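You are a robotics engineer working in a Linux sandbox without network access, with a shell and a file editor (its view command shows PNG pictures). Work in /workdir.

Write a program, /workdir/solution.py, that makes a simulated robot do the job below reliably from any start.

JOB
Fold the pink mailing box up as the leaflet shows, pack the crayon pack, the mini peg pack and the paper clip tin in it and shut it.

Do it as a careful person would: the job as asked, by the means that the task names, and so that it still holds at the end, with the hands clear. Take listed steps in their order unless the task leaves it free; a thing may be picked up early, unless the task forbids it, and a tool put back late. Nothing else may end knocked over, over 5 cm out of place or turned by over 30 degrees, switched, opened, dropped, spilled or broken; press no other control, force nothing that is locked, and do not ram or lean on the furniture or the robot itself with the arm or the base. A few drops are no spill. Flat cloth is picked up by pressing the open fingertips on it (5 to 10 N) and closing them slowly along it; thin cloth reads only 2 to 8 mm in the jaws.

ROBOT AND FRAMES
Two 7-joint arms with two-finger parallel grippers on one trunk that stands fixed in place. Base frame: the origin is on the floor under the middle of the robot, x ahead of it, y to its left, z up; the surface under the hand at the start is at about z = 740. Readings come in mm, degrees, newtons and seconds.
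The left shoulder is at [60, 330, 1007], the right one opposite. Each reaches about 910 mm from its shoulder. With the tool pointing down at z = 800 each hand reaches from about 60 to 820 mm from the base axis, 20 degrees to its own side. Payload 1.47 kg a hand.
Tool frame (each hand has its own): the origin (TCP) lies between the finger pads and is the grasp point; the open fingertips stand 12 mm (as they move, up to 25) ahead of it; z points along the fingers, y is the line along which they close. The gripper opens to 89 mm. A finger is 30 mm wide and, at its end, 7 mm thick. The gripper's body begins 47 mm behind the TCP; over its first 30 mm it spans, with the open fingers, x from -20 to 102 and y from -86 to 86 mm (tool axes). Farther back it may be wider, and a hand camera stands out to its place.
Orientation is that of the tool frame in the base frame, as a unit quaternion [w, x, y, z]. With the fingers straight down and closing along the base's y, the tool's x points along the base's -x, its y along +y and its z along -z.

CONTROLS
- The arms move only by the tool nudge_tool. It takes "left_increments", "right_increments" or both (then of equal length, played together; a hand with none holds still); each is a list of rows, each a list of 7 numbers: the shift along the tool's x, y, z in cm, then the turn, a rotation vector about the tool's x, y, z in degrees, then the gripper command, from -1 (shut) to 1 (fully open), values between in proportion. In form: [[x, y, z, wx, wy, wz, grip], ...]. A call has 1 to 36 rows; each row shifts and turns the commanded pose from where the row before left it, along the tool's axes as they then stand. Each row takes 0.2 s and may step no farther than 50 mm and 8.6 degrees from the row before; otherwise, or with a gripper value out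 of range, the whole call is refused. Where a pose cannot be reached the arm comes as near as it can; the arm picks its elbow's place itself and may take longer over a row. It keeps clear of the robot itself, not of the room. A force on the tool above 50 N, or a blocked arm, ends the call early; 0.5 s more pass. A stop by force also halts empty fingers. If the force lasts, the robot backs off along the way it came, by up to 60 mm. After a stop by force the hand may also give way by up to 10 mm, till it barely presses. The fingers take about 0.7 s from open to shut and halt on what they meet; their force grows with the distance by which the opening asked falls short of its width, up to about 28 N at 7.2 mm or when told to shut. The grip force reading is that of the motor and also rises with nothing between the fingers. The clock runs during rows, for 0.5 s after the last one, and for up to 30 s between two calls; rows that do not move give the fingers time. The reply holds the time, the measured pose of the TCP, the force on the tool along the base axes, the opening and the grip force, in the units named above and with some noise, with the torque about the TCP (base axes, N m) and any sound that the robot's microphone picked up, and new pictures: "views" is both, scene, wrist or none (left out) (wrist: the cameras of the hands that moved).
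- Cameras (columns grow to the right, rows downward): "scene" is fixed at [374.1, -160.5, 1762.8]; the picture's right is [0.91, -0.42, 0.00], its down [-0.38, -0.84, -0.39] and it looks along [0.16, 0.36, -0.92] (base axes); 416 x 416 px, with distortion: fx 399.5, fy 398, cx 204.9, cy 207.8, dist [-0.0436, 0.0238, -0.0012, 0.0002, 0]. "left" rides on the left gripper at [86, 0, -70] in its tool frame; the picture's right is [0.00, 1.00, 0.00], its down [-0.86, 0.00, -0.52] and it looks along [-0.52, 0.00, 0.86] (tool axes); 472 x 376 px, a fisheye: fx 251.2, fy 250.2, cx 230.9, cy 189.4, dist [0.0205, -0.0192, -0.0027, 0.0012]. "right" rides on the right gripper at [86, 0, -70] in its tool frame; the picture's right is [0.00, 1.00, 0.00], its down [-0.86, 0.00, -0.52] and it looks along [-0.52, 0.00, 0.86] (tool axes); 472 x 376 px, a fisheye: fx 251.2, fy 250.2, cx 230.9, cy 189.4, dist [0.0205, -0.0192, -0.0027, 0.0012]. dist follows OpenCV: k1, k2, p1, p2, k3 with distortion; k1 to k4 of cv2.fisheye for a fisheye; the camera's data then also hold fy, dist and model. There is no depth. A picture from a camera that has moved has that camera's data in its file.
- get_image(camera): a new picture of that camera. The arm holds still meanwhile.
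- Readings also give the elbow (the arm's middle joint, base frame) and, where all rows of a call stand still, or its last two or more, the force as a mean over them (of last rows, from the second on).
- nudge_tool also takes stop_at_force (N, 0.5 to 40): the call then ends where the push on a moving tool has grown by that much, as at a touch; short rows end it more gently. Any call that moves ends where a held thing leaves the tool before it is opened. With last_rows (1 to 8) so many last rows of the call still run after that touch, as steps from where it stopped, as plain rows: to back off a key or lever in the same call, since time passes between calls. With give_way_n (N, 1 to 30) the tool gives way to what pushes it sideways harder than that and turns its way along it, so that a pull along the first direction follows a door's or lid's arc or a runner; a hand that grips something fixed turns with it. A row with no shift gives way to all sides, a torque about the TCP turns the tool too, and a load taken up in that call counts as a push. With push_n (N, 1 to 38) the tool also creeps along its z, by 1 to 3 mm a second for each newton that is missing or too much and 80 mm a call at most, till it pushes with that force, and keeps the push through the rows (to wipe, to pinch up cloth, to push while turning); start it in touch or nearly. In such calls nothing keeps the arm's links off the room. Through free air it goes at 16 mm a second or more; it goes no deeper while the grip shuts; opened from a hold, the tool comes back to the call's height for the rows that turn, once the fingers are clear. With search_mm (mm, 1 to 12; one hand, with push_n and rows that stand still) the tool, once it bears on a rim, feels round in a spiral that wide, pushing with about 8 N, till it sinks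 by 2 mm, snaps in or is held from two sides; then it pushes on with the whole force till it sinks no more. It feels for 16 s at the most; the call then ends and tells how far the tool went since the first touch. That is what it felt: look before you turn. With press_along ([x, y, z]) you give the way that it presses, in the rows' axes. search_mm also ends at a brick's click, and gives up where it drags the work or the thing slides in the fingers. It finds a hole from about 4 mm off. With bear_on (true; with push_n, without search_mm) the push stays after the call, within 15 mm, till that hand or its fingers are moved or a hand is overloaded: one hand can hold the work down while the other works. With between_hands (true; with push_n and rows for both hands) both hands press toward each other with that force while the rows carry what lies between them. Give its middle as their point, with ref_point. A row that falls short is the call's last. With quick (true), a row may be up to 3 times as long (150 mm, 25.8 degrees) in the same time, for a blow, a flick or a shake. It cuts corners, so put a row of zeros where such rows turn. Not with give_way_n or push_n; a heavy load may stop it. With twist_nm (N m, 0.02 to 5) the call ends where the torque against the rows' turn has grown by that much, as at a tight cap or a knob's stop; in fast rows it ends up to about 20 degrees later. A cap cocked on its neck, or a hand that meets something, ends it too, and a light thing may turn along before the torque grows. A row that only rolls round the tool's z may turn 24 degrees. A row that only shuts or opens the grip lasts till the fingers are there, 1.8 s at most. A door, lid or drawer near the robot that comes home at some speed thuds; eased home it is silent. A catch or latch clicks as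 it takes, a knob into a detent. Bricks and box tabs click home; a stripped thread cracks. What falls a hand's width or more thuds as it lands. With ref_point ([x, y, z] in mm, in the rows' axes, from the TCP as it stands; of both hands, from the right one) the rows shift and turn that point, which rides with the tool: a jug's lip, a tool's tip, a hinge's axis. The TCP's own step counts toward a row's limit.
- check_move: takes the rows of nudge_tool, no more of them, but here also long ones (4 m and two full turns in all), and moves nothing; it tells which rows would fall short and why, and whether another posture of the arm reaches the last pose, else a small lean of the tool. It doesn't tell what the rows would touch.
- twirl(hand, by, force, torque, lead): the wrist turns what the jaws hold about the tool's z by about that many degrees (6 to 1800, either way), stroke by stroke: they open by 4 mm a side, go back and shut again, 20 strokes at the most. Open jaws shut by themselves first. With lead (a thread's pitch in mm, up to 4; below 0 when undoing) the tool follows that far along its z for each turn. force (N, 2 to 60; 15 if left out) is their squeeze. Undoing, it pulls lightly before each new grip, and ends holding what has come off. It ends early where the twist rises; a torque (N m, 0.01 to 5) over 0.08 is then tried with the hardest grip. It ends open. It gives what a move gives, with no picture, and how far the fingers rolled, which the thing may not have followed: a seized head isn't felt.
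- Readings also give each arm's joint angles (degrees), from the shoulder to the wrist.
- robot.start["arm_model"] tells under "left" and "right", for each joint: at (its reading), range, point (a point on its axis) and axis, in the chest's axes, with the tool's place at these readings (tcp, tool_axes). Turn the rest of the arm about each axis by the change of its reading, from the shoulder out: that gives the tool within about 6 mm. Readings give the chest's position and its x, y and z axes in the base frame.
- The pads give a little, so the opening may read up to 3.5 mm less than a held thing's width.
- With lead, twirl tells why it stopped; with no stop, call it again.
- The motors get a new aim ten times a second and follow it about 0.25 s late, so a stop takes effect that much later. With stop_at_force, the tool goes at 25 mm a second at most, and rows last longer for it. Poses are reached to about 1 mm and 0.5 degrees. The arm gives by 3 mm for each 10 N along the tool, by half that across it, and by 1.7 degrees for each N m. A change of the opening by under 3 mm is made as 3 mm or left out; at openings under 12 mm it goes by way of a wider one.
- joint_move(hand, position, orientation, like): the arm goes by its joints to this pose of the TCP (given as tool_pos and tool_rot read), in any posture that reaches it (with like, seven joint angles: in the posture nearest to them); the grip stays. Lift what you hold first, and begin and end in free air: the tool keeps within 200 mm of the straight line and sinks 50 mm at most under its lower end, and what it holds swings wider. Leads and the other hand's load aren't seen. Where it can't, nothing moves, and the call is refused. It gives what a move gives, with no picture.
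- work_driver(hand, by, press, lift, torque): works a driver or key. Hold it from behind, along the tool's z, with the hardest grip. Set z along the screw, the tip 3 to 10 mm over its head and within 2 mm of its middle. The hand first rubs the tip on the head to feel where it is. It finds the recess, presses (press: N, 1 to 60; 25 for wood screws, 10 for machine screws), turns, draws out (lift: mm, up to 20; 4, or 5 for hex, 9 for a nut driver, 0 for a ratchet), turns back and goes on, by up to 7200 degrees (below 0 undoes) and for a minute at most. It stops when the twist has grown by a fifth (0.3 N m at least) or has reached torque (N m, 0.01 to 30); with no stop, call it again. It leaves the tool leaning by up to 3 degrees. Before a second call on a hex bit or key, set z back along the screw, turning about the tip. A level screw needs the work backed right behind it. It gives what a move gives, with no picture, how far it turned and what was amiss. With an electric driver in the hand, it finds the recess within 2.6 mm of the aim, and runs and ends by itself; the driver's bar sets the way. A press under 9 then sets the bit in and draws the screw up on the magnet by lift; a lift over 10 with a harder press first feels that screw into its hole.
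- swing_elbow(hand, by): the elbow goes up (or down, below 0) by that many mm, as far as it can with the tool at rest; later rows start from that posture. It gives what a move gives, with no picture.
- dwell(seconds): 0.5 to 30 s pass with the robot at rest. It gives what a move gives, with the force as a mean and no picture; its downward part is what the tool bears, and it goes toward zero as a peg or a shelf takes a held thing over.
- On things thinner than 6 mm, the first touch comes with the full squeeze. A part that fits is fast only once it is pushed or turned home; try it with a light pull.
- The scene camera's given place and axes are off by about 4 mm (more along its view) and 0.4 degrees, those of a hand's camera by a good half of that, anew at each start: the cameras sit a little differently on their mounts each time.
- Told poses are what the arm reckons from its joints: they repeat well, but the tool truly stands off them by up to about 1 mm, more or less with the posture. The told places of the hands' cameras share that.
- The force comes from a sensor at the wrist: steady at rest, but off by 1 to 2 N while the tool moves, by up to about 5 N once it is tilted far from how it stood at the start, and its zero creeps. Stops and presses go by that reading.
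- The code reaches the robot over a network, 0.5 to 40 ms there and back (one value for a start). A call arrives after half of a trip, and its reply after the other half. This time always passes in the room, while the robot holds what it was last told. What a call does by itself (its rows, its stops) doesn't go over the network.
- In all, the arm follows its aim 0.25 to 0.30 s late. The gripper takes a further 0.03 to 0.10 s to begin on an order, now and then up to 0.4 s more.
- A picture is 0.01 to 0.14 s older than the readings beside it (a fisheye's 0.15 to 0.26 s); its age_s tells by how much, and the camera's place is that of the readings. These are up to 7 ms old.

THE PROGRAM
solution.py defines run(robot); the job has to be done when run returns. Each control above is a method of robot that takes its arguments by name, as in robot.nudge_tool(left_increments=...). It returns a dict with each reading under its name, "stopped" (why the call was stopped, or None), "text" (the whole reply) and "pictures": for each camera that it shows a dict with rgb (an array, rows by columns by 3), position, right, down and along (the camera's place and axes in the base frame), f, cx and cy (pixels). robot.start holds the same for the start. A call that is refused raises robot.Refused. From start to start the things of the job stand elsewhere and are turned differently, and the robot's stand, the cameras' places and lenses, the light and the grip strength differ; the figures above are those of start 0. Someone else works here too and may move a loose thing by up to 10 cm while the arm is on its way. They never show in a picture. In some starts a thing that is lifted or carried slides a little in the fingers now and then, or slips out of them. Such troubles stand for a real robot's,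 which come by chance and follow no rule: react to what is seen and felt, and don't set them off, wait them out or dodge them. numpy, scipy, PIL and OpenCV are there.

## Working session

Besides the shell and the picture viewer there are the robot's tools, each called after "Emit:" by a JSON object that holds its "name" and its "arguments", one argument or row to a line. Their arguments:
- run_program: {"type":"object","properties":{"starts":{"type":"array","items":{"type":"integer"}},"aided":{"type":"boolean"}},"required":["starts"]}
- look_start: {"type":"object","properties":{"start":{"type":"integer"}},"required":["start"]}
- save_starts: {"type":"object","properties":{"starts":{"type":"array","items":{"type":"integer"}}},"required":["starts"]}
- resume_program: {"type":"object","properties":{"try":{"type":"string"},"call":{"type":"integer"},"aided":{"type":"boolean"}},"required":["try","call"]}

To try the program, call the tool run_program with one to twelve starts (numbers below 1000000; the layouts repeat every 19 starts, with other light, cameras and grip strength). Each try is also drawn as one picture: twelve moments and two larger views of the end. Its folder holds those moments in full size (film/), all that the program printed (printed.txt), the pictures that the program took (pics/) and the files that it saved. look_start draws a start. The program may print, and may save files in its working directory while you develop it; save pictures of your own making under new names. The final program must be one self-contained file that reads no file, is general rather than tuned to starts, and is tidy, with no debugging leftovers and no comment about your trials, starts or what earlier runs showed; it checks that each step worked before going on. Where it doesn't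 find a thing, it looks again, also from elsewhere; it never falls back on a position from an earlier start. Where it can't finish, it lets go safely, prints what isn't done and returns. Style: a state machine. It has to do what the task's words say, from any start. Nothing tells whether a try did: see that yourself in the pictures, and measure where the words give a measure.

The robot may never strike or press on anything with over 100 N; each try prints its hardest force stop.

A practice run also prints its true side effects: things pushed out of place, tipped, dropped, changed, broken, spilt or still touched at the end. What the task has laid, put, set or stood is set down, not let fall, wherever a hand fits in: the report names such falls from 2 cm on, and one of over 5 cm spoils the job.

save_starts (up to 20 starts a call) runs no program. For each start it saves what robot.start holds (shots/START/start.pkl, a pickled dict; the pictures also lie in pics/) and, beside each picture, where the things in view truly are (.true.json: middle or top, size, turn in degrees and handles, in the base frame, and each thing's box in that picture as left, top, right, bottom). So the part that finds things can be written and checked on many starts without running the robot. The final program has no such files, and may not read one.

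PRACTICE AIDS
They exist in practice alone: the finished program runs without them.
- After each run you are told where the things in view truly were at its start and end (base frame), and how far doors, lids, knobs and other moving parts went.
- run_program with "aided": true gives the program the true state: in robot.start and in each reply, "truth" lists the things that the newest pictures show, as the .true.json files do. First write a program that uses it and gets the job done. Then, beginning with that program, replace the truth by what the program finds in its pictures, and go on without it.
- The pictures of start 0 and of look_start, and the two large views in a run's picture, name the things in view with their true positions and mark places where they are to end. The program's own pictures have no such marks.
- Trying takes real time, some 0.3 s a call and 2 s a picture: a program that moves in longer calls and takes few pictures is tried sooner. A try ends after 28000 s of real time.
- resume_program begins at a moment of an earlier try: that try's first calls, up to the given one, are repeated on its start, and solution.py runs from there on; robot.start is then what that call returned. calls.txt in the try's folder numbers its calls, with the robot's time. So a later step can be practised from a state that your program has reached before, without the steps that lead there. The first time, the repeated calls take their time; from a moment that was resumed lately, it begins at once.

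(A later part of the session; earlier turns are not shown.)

```bash
cd /workdir && cat src/f_job.py
```

```text
# ------------------------------------------------------------------------------ hands at the box

VIEWS = ((450, 300, 1100), (400, 140, 940), (580, 200, 1100), (330, 400, 1050))
OWN_ROLL = {FRONT_HAND: 0, BACK_HAND: 180}
LOW, HIGH = vec(-53, -74), vec(48, 74)


class Worker:
    """What is known of the table, and the looks and moves that the steps of the job are made of."""

    def __init__(self, robot):
        self.arms = Arms(robot)
        self.box = self.leaflet = self.edge = self.carried = None
        self.angles, self.holds = {}, {}
        self.things = [Thing('crayon pack', (92, 44), (82, 31), teal, 4),
                       Thing('mini peg pack', (62, 40), (55, 28.5), yellow, 51),
                       Thing('paper clip tin', (48, 48), (40, 40), purple, -47)]

    def relief(self, margin, without=None):
        points = [self.leaflet.world(LEAFLET_BOARD)]
        points += [thing.frame.world(thing.top + thing.floor * EZ) for thing in self.things if thing is not without]
        if without is not self.box:
            places = place_panels(self.box, self.angles)
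            points += [PANELS[name].face @ rot.T + shift for name, (rot, shift) in places.items()]
        return Relief(np.vstack(points), margin)

    def unload(self, hand):
        """Ends a hold; the arm springs back before the fingers leave the card."""
        if self.holds.pop(hand, None):
            self.arms.arrive(hand, [(self.arms.aim[hand][0] + 30 * EZ, None)], step=10)

    def travel(self, hand, position, rot, width):
        """Takes the empty hand straight up, across above everything, and straight down to a pose."""
        self.unload(hand)
        start, relief = self.arms.aim[hand], self.relief(20)
        poses = glide(hand, start, (position, rot))
        top = max([TABLE + 100] + [p[2] + relief.lift(hand_corners(p, r, width)) + 20 for p, r in poses])
        way = [(vec(p[0], p[1], max(p[2], top)), r, width) for p, r in poses]
        self.arms.arrive(hand, [way[0][:2]] + way[1:] + [(position, rot)])

    def rest(self, hand):
        position = vec(430, 340 * SIDE[hand], TABLE + 220)
        self.travel(hand, position, downward(70 * SIDE[hand]), 89)

    def overview(self, view=VIEWS[0]):
        """A picture by each hand from high over its side of the table."""
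        for hand in (FRONT_HAND, BACK_HAND):
            pose = vec(*view) * (1, SIDE[hand], 1), downward(90 * SIDE[hand])
            if self.box:
                self.travel(hand, *pose, 89)
            self.arms.unwind(hand, *pose)
            self.arms.arrive(hand, [(None, None, 89)])
        return [self.arms.look(hand) for hand in OTHER]

    def spot_things(self, pictures, things):
        """Finds these things anywhere on the table; tells whether all were there."""
        found = [max((find_thing(picture, thing, (550, 0), 600) for picture in pictures), key=lambda f: f[1])
                 for thing in things]
        for thing, (frame, score) in zip(things, found):
            if score > 0.28:
                thing.frame, thing.floor = frame, CARD * self.over_bottom(frame)
        return all(score > 0.28 for _, score in found)

    def over_bottom(self, frame):
        return bool(self.box and (np.abs(self.box.local(frame.origin)[:2]) < (HALF_DEPTH, HALF_WIDTH)).all())

    def search_things(self, things):
        pictures = []
        for view in VIEWS:
            pictures += self.overview(view)
            if self.spot_things(pictures, things):
                return pictures
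        raise Trouble('a thing to pack is not to be seen')

    def measure(self, pictures, changed=(), searches=(8, 4, 2), cameras=()):
        """Brings the box's place and its creases up to date; `changed` creases are sought anew."""
        for name in changed:
            self.angles[name] = crease_angle(pictures, self.box, self.angles, name)
        box, angles, agreeing = fit_box(pictures, self.box, self.angles, list(PANELS), list(self.angles),
                                        cameras, searches)
        if agreeing < 30:
            raise Trouble('the box is not where it was')
        self.box, self.angles = box, angles

    def inspect(self, hand, x, changed=(), z=150):
        """Looks at the box from one of its ends."""
        self.travel(hand, *self.box.pose((x, 0, z), downward(OWN_ROLL[hand])), 89)
        self.measure([self.arms.look(each) for each in OTHER], changed)

    def need(self, name, least, most=180):
        if not least <= self.angles[name] <= most:
            raise Trouble('the %s stands at %.0f degrees' % (name, self.angles[name]))

    def touch_down(self, hand, position, above=7):
        """Lowers the hand gently on to what should lie at this height."""
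        self.arms.move(hand, [(position + above * EZ, None)])
        if not self.arms.move(hand, [(position - 8 * EZ, None)], step=3, stop_at_force=3):
            raise Trouble('the %s hand meets nothing' % hand)

    def hold(self, hand, point, rot, force=30):
        """Bears down on the card with shut fingertips, and keeps doing so."""
        if self.holds.get(hand) != point:
            position, rot = pressing(self.box, point, rot)
            self.travel(hand, position + 25 * EZ, rot, 0)
            self.touch_down(hand, position)
            self.arms.push(hand, [STILL] * 5, force, -EZ, bear_on=True)
            self.holds[hand] = point

    def scoop(self, fold, top=52, force=10):
        """Presses a finger against a flat panel's edge, lifts it by that, and slips under it."""
        arms, hand, reach = self.arms, fold.hand, fold.panel.reach
        position, rot, width = fold.beside(self.box)
        self.travel(hand, position + 25 * EZ, rot, width)
        self.touch_down(hand, position, 5)

        def ray(angle):
            return self.box.axes @ fold.panel.ray(angle)

        arms.push(hand, [(arms.aim[hand][0] - EZ, None)] + [STILL] * 6, 7, -ray(0))
        for first in np.arange(3) * top / 3:
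            centre = arms.aim[hand][0] - reach * ray(first)
            arc = [(centre + reach * ray(angle), None) for angle in first + np.arange(1, 7) * top / 18]
            arms.push(hand, arc, force, -ray(first + top / 6))
        arms.arrive(hand, [(arms.aim[hand][0] + 20 * ray(top - 15), None)], step=10)
        arms.move(hand, [fold.beyond(self.box, 25), fold.beyond(self.box, 6)], step=10, angle=6)

    def bend(self, fold, top, seconds):
        """Folds a panel to `top`, keeps it there for a while and lets it spring back gently."""
        arms, hand, now = self.arms, fold.hand, self.angles.get(fold.name, 0)
        if now < 20:
            self.scoop(fold)
        else:
            self.travel(hand, *fold.beyond(self.box, max(now - 25, 6)))
        first, back = max(now - 25, 22), max(50, 0.45 * top)
        arms.move(hand, [fold.bending(self.box, angle) for angle in [first, *steps(first, top, 9)]], step=8)
        arms.wait(seconds)
        way = [fold.bending(self.box, angle) for angle in steps(top, back, 14)]
        arms.move(hand, way + [fold.bending(self.box, back, -12)], step=14)
        self.angles[fold.name] = 0.58 * top

    def bend_ear(self, end, sign, top):
        """Sweeps an ear in round its upright crease with the shut fingers."""
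        hand = FRONT_HAND if end > 0 else BACK_HAND
        rot = downward(OWN_ROLL[hand], azimuth((end, sign)), 24)
        corners = np.array(list(product((-15, 15), (-6.2, 6.2), (0,)))) @ rot.T

        def pose(angle):
            ray, ahead = (vec(end * cos(a), -sign * sin(a), 0) for a in (angle, angle + 90))
            crease = vec(end * EAR_HINGE, sign * (HALF_WIDTH + 3), np.interp(angle, (20, 70), (13, 22)))
            point = crease + np.interp(angle, (0, 90), (40, 38)) * ray - (CARD / 2 + (corners @ ahead).max()) * ahead
            return self.box.pose(point, rot, (0, 0, tip(0)))

        self.travel(hand, *pose(-25), 0)
        self.arms.move(hand, [pose(angle) for angle in steps(-25, top, 8)], step=10)
        self.arms.wait(5)
        self.arms.move(hand, [pose(angle) for angle in steps(top, 60, 12)], step=12)
        self.angles[ear(end, sign)] = 0.58 * top

    def close_look(self, hand, thing, height=None):
        """Finds a thing near where it is thought to be; gives how far off it was."""
        height = thing.floor + THING_HEIGHT if height is None else height
        frame, score = find_thing(self.arms.look(hand), thing, thing.frame.origin, 130, height)
        if score < 0.3:
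            raise Trouble('the %s is not where it was' % thing.name)
        turned = 0 if thing.round else abs(wrap(frame.angle - thing.frame.angle, 180))
        miss = length(frame.origin - thing.frame.origin) + turned
        thing.frame = Frame(*frame.origin[:2], thing.frame.angle + wrap(frame.angle - thing.frame.angle, 180) * (turned > 0))
        return miss

    def pick_up(self, thing, choose):
        """Looks at a thing from above, till it lies still there, and grips it."""
        for _ in range(4):
            grasp = choose()
            position, rot = grasp.pose(thing.frame, thing.floor)
            self.travel(grasp.hand, position + 75 * EZ, rot, grasp.opening)
            if self.close_look(grasp.hand, thing) < 12:
                break
        else:
            raise Trouble('the %s does not stay put' % thing.name)
        position, rot = grasp.pose(thing.frame, thing.floor)
        self.arms.arrive(grasp.hand, [(position + 60 * EZ, rot), (position + 25 * EZ, rot)])
        if self.arms.move(grasp.hand, [(position, rot)], step=5, stop_at_force=5):
            raise Trouble('the fingers land on the %s' % thing.name)
        self.carried = grasp
        if abs(self.arms.grip(grasp.hand, grasp.width - 10) - grasp.width + 1) > 4:
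            raise Trouble('the %s is not in the fingers' % thing.name)
        return grasp

    def carry(self, grasp, goal, height):
        """Carries the thing to `height` over `goal`, on a way that keeps it low and over the table."""
        hand, thing, relief = grasp.hand, grasp.thing, self.relief(10, grasp.thing)
        start, end = grasp.pose(thing.frame, 12), grasp.pose(goal, 12)
        bottom = (thing.frame.world(thing.top - (THING_HEIGHT - 12) * EZ) - start[0]) @ start[1]
        load = np.vstack([hand_corners(np.zeros(3), np.eye(3), grasp.width), bottom])
        options = []
        for via in [None] + [self.box.world((x, y, start[0][2] - TABLE)) for x in (-230, -130, 0) for y in (170, -170)]:
            poses = glide(hand, start, end, via, 15)
            lifts = np.array([max(relief.lift(load @ rot.T + position) + 8, 0) for position, rot in poses])
            lifts = np.max([np.r_[lifts[0], lifts[:-1]], lifts, np.r_[lifts[1:], lifts[-1]]], 0)
            way = [(position + lift * EZ, rot) for (position, rot), lift in zip(poses, lifts)]
            astray = sum(min(ease(hand, *pose), self.edge.local(pose[0])[0] - 50) < -5 for pose in way)
            options.append((np.mean(lifts + 20) * length(np.diff([p for p, _ in poses], axis=0)).sum() + 1e4 * astray, way))
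        way = min(options, key=lambda option: option[0])[1]
        self.arms.arrive(hand, way + [grasp.pose(goal, height)], step=20, carrying=True)
        thing.frame = goal

    def set_down(self, grasp, goal, floor):
        """Sees how the thing sits in the fingers, lowers it on to `goal` and lets go."""
        hand, thing = grasp.hand, grasp.thing
        self.close_look(hand, thing, self.arms.pose(hand)[0][2] - grasp.pose(goal, 0)[0][2] + THING_HEIGHT)
        aim = goal.moved(*(goal.origin - thing.frame.origin)[:2], goal.angle - thing.frame.angle)
        position, rot = grasp.pose(aim, floor)
        self.arms.arrive(hand, [(vec(*position[:2], self.arms.aim[hand][0][2]), rot), (position + 24 * EZ, rot)],
                         step=20, carrying=True)
        self.arms.move(hand, [(position - 6 * EZ, rot)], step=3, stop_at_force=3, carrying=True)
        self.release(grasp)
        thing.frame, thing.floor = goal, floor
        self.arms.arrive(hand, [(position + 80 * EZ, rot)], step=20)
        self.close_look(hand, thing)

    def release(self, grasp):
        self.arms.grip(grasp.hand, grasp.width + 12)
        self.carried = None

    def put_aside(self, thing, frames):
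        """Moves a thing to a spot within easy reach that these frames of the blank leave free."""
        def choose():
            rolls = range(0, 360, 30) if thing.round else range(0, 360, 90 if thing.size[0] < 70 else 180)
            grasps = plan_grasps(thing, self.relief(5, thing), rolls, range(-36, 37, 6), thing.floor)
            if not grasps:
                raise Trouble('there is no way to grip the %s' % thing.name)
            return grasps[0]

        grasp = self.pick_up(thing, choose)
        others = [other for other in self.things if other is not thing]
        spot = plan_parking(thing, grasp.hand, others, frames, self.leaflet, self.edge)
        goal = Frame(*spot[:2], thing.frame.angle)
        self.carry(grasp, goal, 25)
        self.set_down(grasp, goal, 0)

    def let_go(self):
        """Sets down what is carried, frees both hands and takes them up."""
        if self.carried:
            hand = self.carried.hand
            if self.arms.width(hand) > self.carried.width - 5:
                self.arms.shift(hand, (TABLE + 20 - self.arms.aim[hand][0][2]) * EZ, step=4, stop_at_force=3)
            self.release(self.carried)
        for hand in sorted(OTHER, key=lambda each: each in self.holds):
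            if hand not in self.holds and 1.5 < self.arms.width(hand) < 25:
                self.arms.grip(hand, 36)
            self.arms.shift(hand, max(TABLE + 110 - self.arms.aim[hand][0][2], 0) * EZ, step=10)
        self.holds.clear()


# -------------------------------------------------------------------------------- state machine

class Job(Worker):
    """Each state is a method: it does one step, checks it, and names the state that follows."""

    def survey(self):
        pictures = self.overview(VIEWS[0])
        for view in VIEWS[1:]:
            pictures += self.overview(view)
            high = [picture for picture in pictures if picture.eye[2] > 1100]
            (leaflet, seen), (edge, sharp), box = find_leaflet(high), find_table_edge(high), find_blank(pictures)
            if box and seen > 0.05 and sharp > 0.2 and self.spot_things(pictures, self.things):
                self.box, self.leaflet, self.edge = box, leaflet, edge
                self.measure(pictures, searches=(14, 7, 3))
                return 'fold_first_side'
        raise Trouble('the blank, the leaflet or a thing to pack is not to be seen')

    def work_place(self):
        """Where the box is folded: with room for the fingers toward the table's edge and the leaflet."""
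        nearest = max(self.edge.world((0, y, 0))[0] for y in (-250, 250)) + 160
        farthest = self.leaflet.world(LEAFLET_FOOTPRINT)[:, 0].min() - 185
        return Frame(max(min(460, farthest), nearest), -40, WORK_ANGLE)

    def fold_first_side(self):
        ease_left, fold, (point, rot) = plan_first_side(self.box, self.relief(10, self.box), self.edge)
        holder, planned_for = OTHER[fold.hand], self.box
        self.travel(holder, *pressing(self.box, vec(*point) + 110 * EZ, rot), 89)
        self.measure([self.arms.look(hand) for hand in OTHER], searches=(12, 6, 3))
        self.hold(holder, point, rot)
        view = fold.hinge + 70 * fold.panel.out + 140 * EZ, downward(lean_and_roll(fold.steep)[1])
        self.travel(fold.hand, *self.box.pose(*view), 89)
        self.measure([self.arms.look(hand) for hand in OTHER])
        self.bend(fold, SIDE_BEND, 6)
        self.travel(fold.hand, *self.box.pose(*view), 89)
        self.measure([self.arms.look(hand) for hand in OTHER], [fold.name])
        self.need(fold.name, 65)
        self.rest(fold.hand)
        return 'drag_blank'

    def drag_blank(self):
        arms, goal = self.arms, self.work_place()
        self.measure(self.search_things(self.things), searches=(12, 6, 3))
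        sign = max((1, -1), key=lambda s: self.angles.get(side(s), 0))
        there = length(self.box.origin - goal.origin) < 12 and abs(wrap(self.box.angle - goal.angle)) < 5
        hand, roll, frames, count = plan_drag(self.box, goal, sign, self.leaflet, self.things, self.edge)
        for thing in self.things:
            gaps = [blank_distance(frame.local(thing.frame.world(thing.top))).min() for frame in frames]
            if gaps[-1] < 22 or (not there and min(gaps) < min(10, gaps[0] - 1)):
                self.put_aside(thing, frames)
                return 'drag_blank'
        if there:
            return 'calibrate'

        def pinch(frame, y=HALF_WIDTH, z=PINCH_HEIGHT):
            return frame.pose((0, sign * y, z), downward(roll), (0, 0, tip(0)))

        self.travel(hand, *pinch(self.box, 30, 130), 89)
        self.measure([arms.look(each) for each in OTHER])
        self.travel(hand, *pinch(self.box, HALF_WIDTH + 8), 50)
        arms.move(hand, [(*pinch(self.box), 0)])
        if not 1 < arms.grip(hand, 0) < 7:
            raise Trouble('the side is not between the fingers')
        arms.arrive(hand, [pinch(frame) for frame in frames[1:count]], step=18, angle=5)
        arms.grip(hand, 44)
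        self.box = frames[count - 1]
        return 'drag_blank'

    def calibrate(self):
        """Learns how the cameras sit on the hands, from views of the blank with the wrists turned."""
        pictures = []
        for hand, x in ((FRONT_HAND, 50), (BACK_HAND, -150)):
            for shift, roll, z in ((0, OWN_ROLL[hand], 110), (-50, 90, 130), (0, 90 + (OWN_ROLL[hand] - 90) / 2, 240)):
                self.travel(hand, *self.box.pose((x, shift, z), downward(roll)), 89)
                pictures.append(self.arms.look(hand))
            self.rest(hand)
        self.measure(pictures, cameras=list(self.arms.cameras.values()))
        return 'fold_sides'

    def fold_sides(self):
        for sign in (1, -1):
            if self.angles.get(side(sign), 0) < 72:
                self.hold(BACK_HAND, (-35, -25 * sign, CARD), downward(180, 180, 18))
                self.inspect(FRONT_HAND, 130)
                self.bend(Fold(FRONT_HAND, side(sign), 30, 0), SIDE_BEND, 6)
                self.inspect(FRONT_HAND, 130, [side(sign)])
                self.need(side(sign), 70)
        return 'fold_front_ears'

    def fold_ears(self, end):
        hand = FRONT_HAND if end > 0 else BACK_HAND
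        self.rest(hand)
        self.hold(OTHER[hand], (-34 * end, 0, CARD), downward(OWN_ROLL[OTHER[hand]], 90 + 90 * end, 20))
        self.inspect(hand, 130 * end)
        for sign in (1, -1):
            if self.angles.get(ear(end, sign), 0) < 72:
                self.bend_ear(end, sign, 150)
                self.inspect(hand, 130 * end, [ear(end, sign)])
                self.need(ear(end, sign), 70)

    def fold_front_ears(self):
        self.fold_ears(1)
        return 'fold_back_ears'

    def fold_back_ears(self):
        self.fold_ears(-1)
        return 'raise_front'

    def hold_from_behind(self):
        if BACK_HAND not in self.holds:
            self.rest(FRONT_HAND)
        self.hold(BACK_HAND, (-34, 0, CARD), downward(180, 180, 25))
        self.inspect(FRONT_HAND, 130)

    def raise_front(self):
        """Stands the sides upright, then lifts the front wall by the inner wall's edge."""
        arms, hand = self.arms, FRONT_HAND
        self.hold_from_behind()
        for sign in (1, -1):
            outside, upright, off = (self.box.pose((0, sign * y, 36), downward(0), (0, 0, tip(0))) for y in (120, 98, 110))
            self.travel(hand, *outside, 0)
            arms.move(hand, [upright, STILL, off], step=6)
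            self.angles[side(sign)] = 86
        self.inspect(hand, 130)
        fold, wall = Fold(hand, 'inner wall', 0, 90), PANELS['front wall']
        self.scoop(fold, 58, 13)

        def lifting(front, inner):
            ray = wall.ray(front + inner)
            edge = wall.hinge + 60 * wall.ray(front) + 50.5 * ray + CARD / 2 * wall.ray(front + inner - 90)
            return fold.at(self.box, edge + 16 * (fold.slanted[:, 2] if front + inner < 66 else -ray))

        way = [lifting(0, 30), lifting(8, 38), lifting(16, 45)] + [lifting(a, 50) for a in steps(16, 88, 9)]
        arms.move(hand, way, step=8)
        arms.wait(3)
        away = [fold.at(self.box, vec(135, 0, z)) for z in (100, 125)]
        arms.move(hand, [lifting(angle, 50) for angle in (70, 55, 40)] + away, step=12)
        self.angles.update({'front wall': 50, 'wall top': 15, 'inner wall': 25})
        self.inspect(hand, 150, ['front wall'], 190)
        self.need('front wall', 30)
        return 'roll_front'

    def roll_front(self):
        """Rolls the inner wall over the ears, pinches the double wall and presses its tabs home."""
        arms, hand, box = self.arms, FRONT_HAND, self.box

        def inner_finger(x, z, width, lean=15):
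            rot = downward(90, 0, lean)
            return *box.pose((x, 28, z), rot, fingertip(rot, width, -EX)), width

        self.travel(hand, *inner_finger(140, 78, 66))
        sweep = [inner_finger(x, z, 66) for x, z in ((112, 80), (85, 88), (60, 86), (44, 76), (34, 64), (31, 54))]
        arms.move(hand, sweep + [inner_finger(31, 54, width) for width in (60, 54, 48, 42)], step=8)
        way = []
        for angle in range(20, 91, 10):
            radius, lean = np.interp(angle, (10, 50), (31, 33)), np.interp(angle, (10, 60), (15, 0))
            x, z = 62 - radius * cos(angle) - 1.5 * sin(angle), 59 - radius * sin(angle) + 1.5 * cos(angle)
            way += [inner_finger(x, z, max(13, (70.5 - x) / cos(lean)), lean)] * 2
        arms.move(hand, way, step=4)
        arms.move(hand, [box.pose((EAR_HINGE, 28, 20), downward(90, 90, 20), (0, 0, tip(0)))], angle=5)
        arms.grip(hand, 8)
        rot = downward(180, -150, 22)
        top, rot = box.pose((63, -42, 62), rot, (0, 0, tip(0)))
        self.holds.clear()
        arms.move(BACK_HAND, [box.pose((-40, -10, 75), downward(180, 180, 25), (0, 0, tip(0))), (top + 12 * EZ, rot)])
        arms.move(BACK_HAND, [(top - 10 * EZ, rot)], step=3, stop_at_force=3)
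        arms.shift(hand, -3 * EZ)
        for force in (8, 14, 20, 26, 32, 38):
            arms.push(BACK_HAND, [STILL] * 4, force, -EZ, bear_on=True)
            if 'click' in arms.reply['text']:
                break
        arms.move(BACK_HAND, [(top + 25 * EZ, rot), (box.world((-50, -40, 135)), rot)])
        arms.grip(hand, 40)
        self.angles.update({'front wall': 90, 'wall top': 90, 'inner wall': 90})
        self.rest(BACK_HAND)
        self.inspect(hand, 110, ['front wall'])
        self.need('front wall', 82)
        return 'fold_wings'

    def fold_wings(self):
        self.hold(FRONT_HAND, (-145, 0, CARD), downward(0, 0, 18))
        self.inspect(BACK_HAND, -290)
        for sign in (1, -1):
            if self.angles.get(wing(sign), 0) < 82:
                self.bend(Fold(BACK_HAND, wing(sign), -203, 180), 152, 6)
                self.inspect(BACK_HAND, -290, [wing(sign)])
                self.need(wing(sign), 78)
        self.bend(Fold(BACK_HAND, 'flap', 0, 90), 92, 0.5)
        self.inspect(BACK_HAND, -290, ['flap'])
        self.need('flap', 30)
        return 'raise_back'

    def hold_front_wall(self):
        rot = downward(90, 0, 55)
        self.hold(FRONT_HAND, (EAR_HINGE, 0, RIM + 0.5), rot, 18)

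    def raise_back(self):
        """Lifts the lid by its flap till the back wall stands, so that its crease stays open."""
        arms, hand, wall = self.arms, BACK_HAND, PANELS['back wall']
        self.hold_front_wall()
        self.inspect(hand, -290)

        def pose(angle):
            rot = downward(90, 0, np.interp(angle, (0, 88), (-30, 42)))
            return self.box.pose(wall.hinge + (WALL + LID) * wall.ray(angle), rot, (0, 0, 47))

        position, rot = pose(0)
        self.travel(hand, position - 35 * rot[:, 2], rot, 26)
        arms.move(hand, [(position, rot)])
        if not 1 < arms.grip(hand, 0) < 7:
            raise Trouble('the flap is not between the fingers')
        arms.move(hand, [pose(angle) for angle in steps(0, 88, 8)], step=20)
        arms.wait(2)
        arms.move(hand, [pose(angle) for angle in steps(88, 50, 10)], step=20)
        arms.grip(hand, 40)
        arms.shift(hand, -50 * arms.aim[hand][1][:, 2])
        self.angles['back wall'] = 50
        self.rest(hand)
        self.inspect(FRONT_HAND, 90, ['back wall'])
        self.need('back wall', 30)
        return 'pack'

    def packed(self, thing):
        spots = self.box.local(thing.frame.world(thing.top))[:, :2]
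        return bool((spots > LOW).all() and (spots < HIGH).all())

    def pack(self):
        """Sets the things side by side in the box; the widest grip, on the crayon pack, comes first."""
        thing = next((thing for thing in self.things if not self.packed(thing)), None)
        if thing is None:
            return 'shut_lid'

        def berth(grasp):
            roll = OWN_ROLL[FRONT_HAND] if grasp.roll % 180 == 0 and not thing.round else 90
            return Frame(*self.box.world((-3, thing.berth, 0))[:2], self.box.angle + roll - grasp.roll)

        def grasps():
            rolls = range(0, 360, 30) if thing.round else (0, 180) if thing.size[0] > 70 else (90, 270)
            return plan_grasps(thing, self.relief(5, thing), rolls, [0], thing.floor)

        if not grasps():
            self.put_aside(thing, [self.box])
            return 'pack'
        self.rest(OTHER[grasps()[0].hand])
        grasp = self.pick_up(thing, lambda: grasps()[0])
        self.carry(grasp, berth(grasp), RIM + 12)
        self.set_down(grasp, berth(grasp), CARD)
        if not self.packed(thing):
            raise Trouble('the %s does not lie well in the box' % thing.name)
        return 'pack'

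    def shut_lid(self):
        arms, wall, slanted = self.arms, PANELS['back wall'], downward(90, 180, 40)
        self.rest(BACK_HAND)
        self.inspect(FRONT_HAND, 90)
        self.hold_front_wall()
        box = self.box

        def pushing(point, width):
            return *box.pose(point, slanted, (0, width / 2 + 6.2, tip(width))), width

        def raising(angle):
            edge = wall.hinge + (WALL + LID) * wall.ray(angle) + CARD / 2 * wall.ray(angle - 90)
            return pushing(edge + 20 * (slanted[:, 2] if angle < 50 else -wall.ray(angle)), 0)

        def lowering(angle, radius, width):
            return pushing(vec(-HALF_DEPTH, 0, 55) + radius * wall.ray(90 + angle) + CARD / 2 * wall.ray(angle), width)

        def straddling(gape):
            x, slope = -70 + 70 * cos(40), np.tan(np.radians(gape))
            z = 55 + CARD / 2 / cos(gape) + (x + HALF_DEPTH) * slope
            return box.pose((x, 0, z), slanted, (0, 35, tip(70)))

        self.travel(BACK_HAND, *pushing(vec(-240, 0, 120), 0))
        arms.move(BACK_HAND, [pushing(vec(-215, 0, 75), 0)])
        arms.move(BACK_HAND, [raising(angle) for angle in (35, 45, 55, 65, 75, 85, 90)], step=20)
        arms.move(BACK_HAND, [lowering(*stage) for stage in (
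            (8, 95, 0), (16, 85, 0), (22, 75, 20), (28, 70, 45), (34, 66, 70), (40, 66, 70), (46, 64, 70),
            (52, 62, 70), (58, 60, 70))], step=10)
        self.holds.clear()
        start = arms.aim[FRONT_HAND][0]
        arms.arrive(FRONT_HAND, [(start + 14 * EZ, None), STILL, (start + box.axes @ vec(70, 0, 25), None),
                                 (*box.pose((140, 0, 100), downward(0), (-15, 0, tip(40))), 40)])
        arms.move(BACK_HAND, [straddling(30), straddling(26)], step=6)
        crease = vec(-HALF_DEPTH, 0, 55) + LID * vec(cos(26), 0, sin(26))

        def tucking(angle, off=0):
            edge = crease + FLAP * vec(cos(angle), 0, -sin(angle)) + CARD / 2 * vec(sin(angle), 0, cos(angle))
            return box.pose((edge[0] + off, 0, max(58.5, edge[2] - 9)), downward(0), (-15, 0, tip(40)))

        arms.move(FRONT_HAND, [tucking(10, 12), tucking(10)], step=20)
        tucked = np.degrees(np.arccos((55 - crease[0]) / FLAP))
        arms.move(FRONT_HAND, [tucking(angle) for angle in steps(10, tucked, 8)], step=5)
        arms.move(BACK_HAND, [straddling(gape) for gape in (22, 18, 14)], step=3)
        arms.shift(FRONT_HAND, box.axes @ vec(40, 0, 3), step=10)
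        arms.move(BACK_HAND, [straddling(gape) for gape in (8, 3)], step=3)
        arms.shift(BACK_HAND, -6 * EZ, step=2, stop_at_force=15)
        arms.wait(6)
        arms.shift(BACK_HAND, box.axes @ vec(-2, 0, 12), step=2)
        arms.shift(BACK_HAND, box.axes @ vec(-20, 0, 70), step=10)
        self.angles.update({'back wall': 90, 'lid': 90, 'flap': 88})
        self.inspect(FRONT_HAND, 130, ['lid'])
        self.need('lid', 85)
        return 'finish'

    def finish(self):
        for hand in OTHER:
            self.rest(hand)
        print('The box is folded, packed and shut.')


def run(robot):
    job, state, failures = Job(robot), 'survey', {}
    while state:
        try:
            state = getattr(job, state)()
        except (Trouble, robot.Refused) as trouble:
            failures[state] = failures.get(state, 0) + 1
            print('%s: %s' % (state, trouble))
            job.let_go()
            return
```

```bash
cd /workdir && cat src/e_plan.py && cat dev/x1.py && ls runs | tail -20
```

```text
# ------------------------------------------------------------------------------------- planning

class Relief:
    """How high the given points stand over each spot of the table, widened by a margin."""

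    def __init__(self, points, margin):
        heights = np.full((320, 360), TABLE, np.float32)
        np.maximum.at(heights, self.cells(points), points[:, 2])
        self.heights = cv2.dilate(heights, np.ones((2 * (margin // 5) + 1,) * 2, np.uint8))

    @staticmethod
    def cells(points):
        return tuple(np.clip(((points[:, :2] + (200, 900)) / 5).astype(int), 0, (319, 359)).T)

    def lift(self, points):
        """How far these points have to rise to be clear."""
        return float((self.heights[self.cells(points)] - points[:, 2]).max())

    def hits(self, points):
        heights = self.heights[self.cells(points)]
        return bool(((heights > points[:, 2]) & (heights > TABLE)).any())


def fingertip(rot, width, toward):
    """The inner edge of the tip of that finger which stands on the side `toward`, in tool axes."""
    return 0, np.sign(rot[:, 1] @ toward) * width / 2, tip(width)


def pressing(box, point, rot):
    """The pose in which the shut fingertips just touch a level face at `point`."""
    lowest = 15 * abs(rot[2, 0]) + 6 * abs(rot[2, 1])
    return box.pose(vec(*point) + lowest * EZ, rot, (0, 0, tip(0)))


class Fold:
    """The poses in which one finger scoops a panel up by its free edge and bends it over."""

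    def __init__(self, hand, name, along, roll):
        self.hand, self.name, self.panel = hand, name, PANELS[name]
        self.hinge = self.panel.hinge + along * np.abs(np.cross(self.panel.out, EZ))
        self.steep, self.slanted = (downward(roll, azimuth(self.panel.out), lean) for lean in (6, 22))
        self.finger = fingertip(self.slanted, 30, self.panel.out)

    def beside(self, box):
        out = self.panel.out
        return *box.pose(self.hinge + (self.panel.reach + 7) * out, self.steep, fingertip(self.steep, 40, out)), 40

    def at(self, box, point):
        return *box.pose(point, self.slanted, self.finger), 30

    def beyond(self, box, angle):
        return self.at(box, self.hinge + (self.panel.reach + 9) * self.panel.ray(angle))

    def bending(self, box, angle, depth=13):
        ray = self.panel.ray(angle)
        edge = self.hinge + self.panel.reach * ray + CARD / 2 * self.panel.ray(angle - 90)
        return self.at(box, edge + depth * (self.slanted[:, 2] if angle < 68 else -ray))


def ease(hand, position, rot, *_):
    """How far a pose is from the limits of the arm and of the wrist's roll."""
    return min(reach_left(hand, position, rot) - 10, 160 - abs(wrist_roll(hand, position, rot)))


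def plan_first_side(box, relief, edge):
    """Which side to fold where the blank lies, and how; gives the fold and where to hold the card."""
    options = []
    for sign, hand, offset, roll in product((1, -1), OTHER, range(-90, 91, 45), (0, 180)):
        away = offset - 90 * sign
        fold = Fold(hand, side(sign), -30 * cos(away), roll)
        hold = (35 * cos(away), -sign * (25 + 25 * cos(offset)), CARD), downward(away, away, 18)
        holder = *pressing(box, *hold), 0
        poses = [fold.beside(box)] + [fold.bending(box, angle) for angle in (30, 90, SIDE_BEND)]
        wrists = [(p - WRIST * rot[:, 2])[1] for p, rot, _ in (poses[-1], holder)]
        margins = [min(ease(hand, *pose) for pose in poses), ease(OTHER[hand], *holder),
                   SIDE[hand] * (wrists[0] - wrists[1]) - 40, edge.local(poses[0][0])[0] - 35]
        if min(margins) > -40:
            margins.append(2 * min(hand_gap(pose, holder) for pose in poses[2:]) - 10)
            margins.append(-100 if any(relief.hits(hand_corners(*pose)) for pose in poses + [holder]) else 100)
            options.append((min(margins) + 0.1 * np.minimum(margins, 100).mean(), fold, hold))
    return max(options, key=lambda option: option[0], default=(-100, None, None))


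def blank_distance(points):
    """How far points, given in the box's frame, lie outside the flat blank."""
    return np.minimum(*[length(np.maximum(np.abs(points[..., :2] - middle) - half, 0)) for middle, half in BLANK_PARTS])


def plan_slide(box, goal, turning, hand, pinch, leaflet, things, edge):
    """The frames through which to drag the blank so that it stays clear of all else, and their cost."""
    spots = np.vstack([leaflet.world(LEAFLET_FOOTPRINT)] + [thing.frame.origin for thing in things])
    radii = np.r_[np.full(len(LEAFLET_FOOTPRINT), 30), [thing.radius + 20 for thing in things]]
    weights = np.r_[np.full(len(LEAFLET_FOOTPRINT), 20), [0.5] * len(things)]
    corners = np.array([(*(middle + half * signs), 0) for middle, half in BLANK_PARTS
                        for signs in product((1, -1), (1, -1))])
    start = box.world(BLANK_MIDDLE)
    middles = grid(np.arange(start[0] % 20 + 260, 780, 20), np.arange(start[1] % 20 - 360, 440, 20), TABLE)
    moves = list(product(range(-2, 3), range(-2, 3)))
    angles = box.angle + np.r_[np.zeros(6), np.linspace(0, turning, int(abs(turning) / 8) + 2), np.full(6, turning)]
    cost, choices = 1e6 * (length(middles - start) > 1), []
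    for angle in angles:
        axes = turn(angle * EZ)
        origins = middles - axes @ BLANK_MIDDLE
        outline, grip = origins[:, :, None] + corners @ axes.T, origins + axes @ pinch
        near = np.maximum(radii - blank_distance((spots - origins[:, :, None]) @ axes), 0) @ weights
        limits = [outline[..., 0].min(2) - PLATFORM_EDGE, ROOM_WIDTH - np.abs(outline[..., 1]).max(2),
                  edge.local(origins)[..., 0] - 90, 690 - length((grip - SHOULDER[hand])[..., :2]),
                  grip[..., 0] - 280, 150 + SIDE[hand] * grip[..., 1]]
        padded = np.pad(cost, 2, constant_values=1e9)
        ways = np.array([padded[2 - i:, 2 - j:][:len(cost), :cost.shape[1]] + i * i + j * j for i, j in moves])
        cost = ways.min(0) + near + 20 * np.maximum(-np.array(limits), 0).sum(0)
        choices.append(ways.argmin(0))
    cell = np.unravel_index(length(middles - goal.world(BLANK_MIDDLE)).argmin(), cost.shape)
    total, frames = cost[cell], [Frame(*goal.origin[:2], angles[-1])]
    for angle, choice in zip(angles[::-1], choices[::-1]):
        frames.insert(0, Frame(*(middles[cell] - turn(angle * EZ) @ BLANK_MIDDLE)[:2], angle))
        cell = tuple(np.subtract(cell, moves[choice[cell]]))
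    return total, [box] + frames


def plan_drag(box, goal, sign, leaflet, things, edge):
    """The hand, its roll and the frames for dragging the blank by a raised side, as far as the wrist allows."""
    options, pinch, shortest = [], vec(0, sign * HALF_WIDTH, PINCH_HEIGHT), wrap(goal.angle - box.angle)
    turnings = [shortest] + [shortest - 360 * np.sign(shortest)] * int(abs(shortest) > 130)
    for hand, turning in product(OTHER, turnings):
        cost, frames = plan_slide(box, goal, turning, hand, pinch, leaflet, things, edge)
        for roll in (0, 180):
            rolls = np.unwrap([wrist_roll(hand, *frame.pose(pinch, downward(roll))) for frame in frames], period=360)
            count = int(np.cumprod(np.abs(rolls) < 155).sum())
            if count > 1:
                options.append((cost + 0.3 * np.abs(rolls).max() + 100 * (len(frames) - count),
                                hand, roll, frames, count))
    return min(options, key=lambda option: option[0])[1:]


def plan_parking(thing, hand, others, frames, leaflet, edge):
    """The nearest free spot within the hand's easy reach that the blank will not sweep."""
    spots = grid(np.arange(300, 800, 10), np.arange(-450, 451, 10), TABLE).reshape(-1, 3)
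    room = [edge.local(spots)[:, 0] - 50, 670 + thing.radius - length((spots - SHOULDER[hand])[:, :2]),
            length(spots[:, None] - leaflet.world(LEAFLET_FOOTPRINT)).min(1) - 60,
            SIDE[hand] * spots[:, 1] + 150, leaflet.local(spots)[:, 0] * -1 + 999 * (np.abs(leaflet.local(spots)[:, 1]) > 210)]
    room += [blank_distance(frame.local(spots)) - 40 for frame in frames]
    room += [length(spots - other.frame.origin) - other.radius - 40 for other in others]
    lack = np.maximum(thing.radius - np.min(room, 0), 0)
    return spots[np.argmin(length(spots - thing.frame.origin) + 50 * lack)]


class Grasp:
    """A way to take a thing from above, across its width or along its length, maybe with a lean."""

    def __init__(self, hand, thing, roll, lean):
        self.hand, self.thing, self.roll, self.lean = hand, thing, roll, lean
        self.width = thing.size[0 if roll % 180 else 1]
        self.opening = min(self.width + 22, 88)

    def pose(self, frame, floor):
        rot = downward(self.roll, self.roll + 180, self.lean)
        return frame.pose((0, 0, floor + 3 + 15 * abs(sin(self.lean))), rot, (0, 0, tip(self.width)))


def plan_grasps(thing, relief, rolls, leans, floor):
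    """The grasps that are within reach and clear of all else, the easiest first."""
    options = []
    for hand, roll, lean in product(OTHER, rolls, leans):
        grasp = Grasp(hand, thing, roll, lean)
        position, rot = grasp.pose(thing.frame, floor)
        margin = min(ease(hand, position, rot), ease(hand, position + 75 * EZ, rot), SIDE[hand] * position[1] + 150)
        if margin > 0 and not relief.hits(hand_corners(position, rot, grasp.opening)):
            options.append((min(margin, 40) - 1.5 * abs(lean) + 0.05 * SIDE[hand] * position[1], grasp))
    return [grasp for _, grasp in sorted(options, key=lambda option: -option[0])]


def roll_front(self):
    arms, hand, box = self.arms, FRONT_HAND, self.box
    def L(t, h=hand): say(t, box.local(arms.pose(h)[0]), 'F', arms.force(h) @ box.axes, 'w', arms.width(h), tangles().replace('BE+=87 BE-=87', ''))
    def jaws(x, z, outer, lean):
        width = (outer - x - (55 - z) * np.tan(np.radians(lean))) * cos(lean)
        rot = downward(90, 0, lean)
        return *box.pose((x, 28, z), rot, fingertip(rot, width, -EX)), width
    def wide(x, z):
        rot = downward(90, 0, 15)
        return *box.pose((x, 28, z), rot, fingertip(rot, 66, -EX)), 66
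    self.travel(hand, *wide(140, 78))
    arms.move(hand, [wide(x, z) for x, z in ((112, 80), (85, 88), (60, 86), (46, 78))], step=8); L('in')
    for st in PATH:
        arms.move(hand, [jaws(*st)] * 2, step=3); L(str(st))
    raise Halt
Job.roll_front = roll_front
PATH = [(43, 68, 90, 15), (43, 60, 86, 15), (45, 53, 84, 12), (47, 47, 83, 9), (47, 43, 79, 6), (47, 40, 75, 3), (47, 37, 72, 0), (49, 33, 70, 0), (52, 29, 69, 0), (55, 25, 68.5, 0)]
027_start11
028_start11
029_start11
030_start11
031_start11
032_start11
033_start11
034_start11
035_start11
036_start19
036_start25
036_start29
036_start40
036_start50
036_start71
037_start1
037_start11
038_start1
039_start1
040_start1
```

```bash
cd /workdir && cat src/c_vision.py
```

```text
# --------------------------------------------------------------------------------------- vision

def pink(r, g, b):
    return np.minimum(r + b - 2 * g, 4 * (r - b) + 0.2)


def teal(r, g, b):
    return np.minimum(g - r, 1.5 * (b - r))


def yellow(r, g, b):
    return np.minimum(g - b, r - b)


def purple(r, g, b):
    return np.minimum(b - g, 2 * (b - r))


class Camera:
    """What is learnt about a hand's camera: its colour cast and how it sits on its mount."""

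    def __init__(self):
        self.white = None
        self.mount = np.zeros(6)


class Picture:
    """A fisheye picture, with the hands that stand in its way."""

    def __init__(self, data, camera, hands):
        self.data, self.camera = data, camera
        self.eye = vec(*data['position'])
        self.axes = np.array([data['right'], data['down'], data['along']], float)
        self.rgb = cv2.GaussianBlur(np.asarray(data['rgb'], np.float32), (0, 0), 0.6)
        self.blocks = [(rot, position, low - 4, high + 4) for position, rot, width in hands
                       for low, high in hand_blocks(width)[:9 if length(position - self.eye) < 115 else None]]
        self.bright = self.rgb.mean(2)
        if camera.white is None:
            plain = self.rgb[(self.bright > 90) & (self.rgb.max(2) < 245)]
            camera.white = np.median(plain / plain.mean(1, keepdims=True), 0).astype(np.float32)
        red, green, blue = np.moveaxis(self.rgb, 2, 0)
        self.card = (red + blue - 2 * green) / (cv2.GaussianBlur(self.bright, (0, 0), 5) + 15)

    def colour(self, measure):
        """A colour measure of each pixel, whatever the light."""
        balanced = self.rgb / self.camera.white
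        return measure(*np.moveaxis(balanced / (balanced.mean(2, keepdims=True) + 15), 2, 0))

    def project(self, points, mount=None):
        mount = self.camera.mount if mount is None else mount
        rays = (points - self.eye) @ self.axes.T - mount[:3]
        rays = rays - np.cross(np.radians(mount[3:]), rays)
        radius = length(rays[..., :2]) + 1e-9
        angle = np.minimum(np.arctan2(radius, rays[..., 2]), 1.4)
        bent = angle * np.polyval(list(self.data['dist'])[::-1] + [1], angle ** 2)
        focal, centre = vec(self.data['f'], self.data['fy']), vec(self.data['cx'], self.data['cy'])
        return rays[..., :2] * (bent / radius)[..., None] * focal + centre

    def shows(self, points, margin=2):
        """Which points lie inside the picture with no hand before them."""
        flat = points.reshape(-1, 3)
        pixels = self.project(flat)
        seen = ((pixels >= margin) & (pixels < vec(*self.bright.shape[::-1]) - 1 - margin)).all(1)
        seen &= length(pixels - vec(self.data['cx'], self.data['cy'])) < self.data['f'] - margin
        seen[seen] = ~blocked(self.eye, flat[seen], self.blocks)
        return seen.reshape(points.shape[:-1])

    def read(self, image, points):
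        return read_pixels(image, self.project(points))


def read_pixels(image, pixels):
    pixels = np.asarray(pixels, np.float32)
    rows = pixels.reshape(len(pixels), -1, 2)
    values = cv2.remap(image, rows, None, cv2.INTER_LINEAR, borderMode=cv2.BORDER_REPLICATE)
    return values.reshape(pixels.shape[:-1])


def find_blank(pictures):
    """Where the flat blank matches the pink on the table best."""
    cell = 5.0
    xs, ys = np.arange(-100, 1150, cell), np.arange(-750, 750, cell)
    table = grid(xs, ys, TABLE + CARD)
    votes, weights = np.zeros(table.shape[:2]), np.zeros(table.shape[:2])
    for picture in pictures:
        colour, bright = picture.read(picture.colour(pink), table), picture.read(picture.bright, table)
        vote = np.clip((colour - 0.1) / 0.07, -1, 1)
        vote[bright < 30] = -0.3
        washed_out = (bright > 228) & (vote < 0)
        weight = (picture.shows(table) & ~washed_out) * (300 / length(table - picture.eye)) ** 2
        votes, weights = votes + vote * weight, weights + weight
    evidence = (votes / (weights + 0.03)).astype(np.float32)
    best = (0.0, None)
    for angle in range(-180, 180, 3):
        shape = np.zeros((111, 111), np.uint8)
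        for panel in PANELS.values():
            corners = ((panel.outline - BLANK_MIDDLE) @ turn(angle * EZ).T)[:, 1::-1] / cell + 55
            cv2.fillPoly(shape, [np.round(corners * 16).astype(np.int32)], 1, shift=4)
        pattern = (2.0 * shape - cv2.dilate(shape, np.ones((9, 9), np.uint8))).astype(np.float32)
        match = cv2.matchTemplate(evidence, pattern, cv2.TM_CCORR) / np.abs(pattern).sum()
        i, j = np.unravel_index(match.argmax(), match.shape)
        if match[i, j] > best[0]:
            origin = Frame(xs[i + 55], ys[j + 55], angle).world(-BLANK_MIDDLE)
            best = match[i, j], Frame(*origin[:2], angle)
    return best[1] if best[0] > 0.25 else None


def card_edges(picture, places, names):
    """The points of these panels' edges where the picture should show the pink end.

    Gives each point's panel, its flat place, its pixel and the picture's direction out of the pink.
    """
    blocks = {name: (*places[name], PANELS[name].low, PANELS[name].high) for name in PANELS}
    owners, flats, pixels, normals = [], [], [], []
    for name in names:
        panel, (rot, shift) = PANELS[name], places[name]
        eye = (picture.eye - shift) @ rot
        flat = panel.points + np.sign(eye[2] - CARD / 2) * CARD / 2 * EZ
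        sight = (eye - flat) / length(eye - flat)[:, None]
        facing = np.abs(sight[:, 2])
        depth = (2.5 / np.maximum(facing, 0.2))[:, None] * panel.normals
        edge, inner, outer = (p @ rot.T + shift for p in (flat, flat - depth, flat + depth))
        others = [block for other, block in blocks.items() if other != name]
        rim = panel.cut & ((sight * panel.normals).sum(1) > 0.5)
        use = (facing > 0.12) & picture.shows(edge, 6) & ~blocked(picture.eye, inner, others)
        beyond = np.where(rim[:, None], edge + 2 * sight @ rot.T, outer - 150 * sight @ rot.T)
        use &= ~blocked(picture.eye, beyond, others)
        pixel = picture.project(edge)
        along = picture.project(edge + np.cross(panel.normals, EZ) @ rot.T) - pixel
        normal = along[:, ::-1] * [1, -1] / (length(along)[:, None] + 1e-9)
        normal *= np.sign((normal * (picture.project(outer) - pixel)).sum(1))[:, None]
        owners += [name] * int(use.sum())
        flats.append(flat[use])
        pixels.append(pixel[use])
        normals.append(normal[use])
    return np.array(owners), np.vstack(flats), np.vstack(pixels), np.vstack(normals)


def pink_drop(picture, pixels, normals, offsets):
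    """How much the pink fades across each edge point, at these offsets along its normal."""
    across = normals[:, None, None] * offsets[:, None, None]
    along = (normals[:, ::-1] * [1, -1])[:, None, None] * np.arange(-2, 3)[:, None]
    middle, half = pixels[:, None, None] + across + along, 1.3 * normals[:, None, None]
    return (read_pixels(picture.card, middle - half) - read_pixels(picture.card, middle + half)).mean(2)


def match_edges(picture, places, names, search):
    """Finds the edges in the picture, within `search` mm of where they are expected."""
    owners, flats, pixels, normals = card_edges(picture, places, names)
    if len(owners) == 0:
        return owners, flats, pixels, normals
    span = max(2.5, search * picture.data['f'] / length(places['bottom'][1] - picture.eye))
    offsets = np.arange(-np.ceil(span), np.ceil(span) + 0.1, 0.5)
    drop = pink_drop(picture, pixels, normals, offsets)
    best = np.clip((drop * (1 - 0.3 * (offsets / span) ** 2)).argmax(1), 1, len(offsets) - 2)
    before, peak, after = (drop[np.arange(len(best)), best + k] for k in (-1, 0, 1))
    good = (peak > 0.05) & (peak >= before) & (peak > after)
    found = offsets[best] + 0.25 * (before - after) / np.minimum(before - 2 * peak + after, -1e-6)
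    return owners[good], flats[good], (pixels + normals * found[:, None])[good], normals[good]


def fit_box(pictures, frame, angles, names, free=(), cameras=(), searches=(8, 4, 2)):
    """Fits the box's place, the `free` creases and the `cameras`' mounts to the panels' edges.

    Gives the frame, the angles and the number of edge points that agree with them.
    """
    spread = vec(10, 10, 4, *[6] * len(free), *[2, 2, 2, 0.25, 0.25, 0.25] * len(cameras))

    def unpack(values):
        changed = {**angles, **{name: angles.get(name, 0) + values[3 + i] for i, name in enumerate(free)}}
        return frame.moved(*values[:3]), changed, dict(zip(cameras, values[3 + len(free):].reshape(-1, 6)))

    def misses(values):
        moved, changed, mounts = unpack(values)
        places, parts = place_panels(moved, changed), []
        for picture, (owners, flats, pixels, normals) in zip(pictures, matches):
            points = np.zeros_like(flats)
            for name in set(owners):
                points[owners == name] = flats[owners == name] @ places[name][0].T + places[name][1]
            parts.append(((picture.project(points, mounts.get(picture.camera)) - pixels) * normals).sum(1))
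        return np.concatenate(parts + [values / spread])

    values = np.concatenate([np.zeros(3 + len(free))] + [camera.mount for camera in cameras])
    for search in searches:
        matches = [match_edges(p, place_panels(*unpack(values)[:2]), names, search) for p in pictures]
        values = least_squares(misses, values, loss='cauchy', f_scale=search / 3, x_scale=spread, max_nfev=15).x
        for camera, mount in unpack(values)[2].items():
            camera.mount = mount
    return (*unpack(values)[:2], int((np.abs(misses(values)[:-len(values)]) < 1.2).sum()))


def crease_angle(pictures, frame, angles, name, low=0, high=110):
    """The fold angle at which a panel's edges stand out best."""
    def strength(angle):
        places, drops = place_panels(frame, {**angles, name: angle}), [[]]
        for picture in pictures:
            _, _, pixels, normals = card_edges(picture, places, family(name))
            if len(pixels):
                drops.append(pink_drop(picture, pixels, normals, vec(-1, 0, 1)).mean(1))
        drops = np.concatenate(drops)
        return np.clip(drops, -0.2, 0.2).sum() / (len(drops) + 5)

    return float(max(np.arange(low, high + 1, 2.0), key=strength))


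def find_thing(picture, thing, around, span, height=THING_HEIGHT):
    """Looks for a thing's top within `span` of a point; gives its frame and how well it matches."""
    cell = 1.0 if span < 200 else 2.5
    size = int((thing.radius + 15) / cell)
    xs, ys = (c + np.arange(-int(span / cell) - size, int(span / cell) + size + 1) * cell for c in around[:2])
    top = grid(xs, ys, TABLE + height)
    evidence = np.clip(picture.read(picture.colour(thing.colour), top) / 0.4, 0.1, 1) * picture.shows(top)
    spots = grid(*[np.arange(-size, size + 1) * cell] * 2, 0)
    best = (0.0, None)
    for angle in [0] if thing.round else np.arange(0, 180, 2 * cell):
        local = np.abs(spots @ turn(angle * EZ))[..., :2]
        if thing.round:
            outside = length(local) - thing.label[0] / 2
            bands = (outside > -5) & (outside < 0), (outside > 0) & (outside < 5), (outside > 8) & (outside < 14)
        else:
            outside, off_label = ((local - vec(*extent) / 2).max(-1) for extent in (thing.size, thing.label))
            bands = (off_label > 0) & (outside < 0), (off_label > -5) & (off_label < 0), (outside > 8) & (outside < 14)
        pattern = sum(weight * band / band.sum() for weight, band in zip((1, -0.7, -0.5), bands))
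        match = cv2.matchTemplate(evidence.astype(np.float32), pattern.astype(np.float32), cv2.TM_CCORR)
        i, j = np.unravel_index(match.argmax(), match.shape)
        if match[i, j] > best[0]:
            best = float(match[i, j]), Frame(xs[i + size], ys[j + size], angle)
    return best[1], best[0]


def find_leaflet(pictures):
    """The frame at the middle of the leaflet's foot, its x pointing away from the robot."""
    drawings = np.array(LEAFLET_DRAWINGS, float)
    gaps = np.array([(x, y) for x in (-104, 0, 104) for y in (100, 190)] + [(x, 50) for x in (-180, -15, 45, 170)])
    across, up = np.vstack([drawings, gaps]).T
    spots = np.stack([up * cos(LEAFLET_SLOPE), -across, up * sin(LEAFLET_SLOPE)], -1)
    weights = np.r_[np.full(len(drawings), 1 / len(drawings)), np.full(len(gaps), -1 / len(gaps))]
    images = [cv2.GaussianBlur(np.clip(p.colour(pink), 0, 0.3) * (p.bright > 45), (0, 0), 2.5) for p in pictures]
    best = (0.0, None)
    for xs, ys, angles in ((np.arange(-250, 251, 12), np.arange(-400, 401, 12), range(-40, 41, 4)),
                           (np.arange(-15, 16, 3), np.arange(-15, 16, 3), range(-4, 5))):
        middle = best[1] or Frame(780, 50, 0)
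        feet = (grid(xs, ys, 0) + middle.origin).reshape(-1, 1, 3)
        for angle in middle.angle + np.array(angles):
            points = feet + spots @ turn(angle * EZ).T
            score = sum(p.read(image, points) @ weights for p, image in zip(pictures, images)) / len(pictures)
            if score.max() > best[0]:
                best = score.max(), Frame(*feet[score.argmax(), 0, :2], angle)
    return best[1], best[0]


def find_table_edge(pictures):
    """The frame on the table's near edge, its x pointing onto the table."""
    xs, ys = np.arange(100, 420, 2.0), np.arange(-400, 401, 10.0)
    table = grid(xs, ys, TABLE)
    rise = np.zeros((len(xs) - 4, len(ys)))
    for picture in pictures:
        level, seen = np.log(picture.read(picture.bright, table) + 20), picture.shows(table)
        rise += np.clip(level[4:] - level[:-4], 0, 0.8) * seen[4:] * seen[:-4]
    best = (0.0, None)
    for angle in np.arange(-20, 20.1, 0.5):
        rows = np.arange(len(rise))[:, None] - np.round(ys * np.tan(np.radians(angle)) / 2).astype(int)
        score = (rise[np.clip(rows, 0, len(rise) - 1), np.arange(len(ys))] * (rows >= 0)).mean(1)
        if score.max() > best[0]:
            best = score.max(), Frame(xs[score.argmax() + 2], 0, angle)
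    return best[1], best[0]
```

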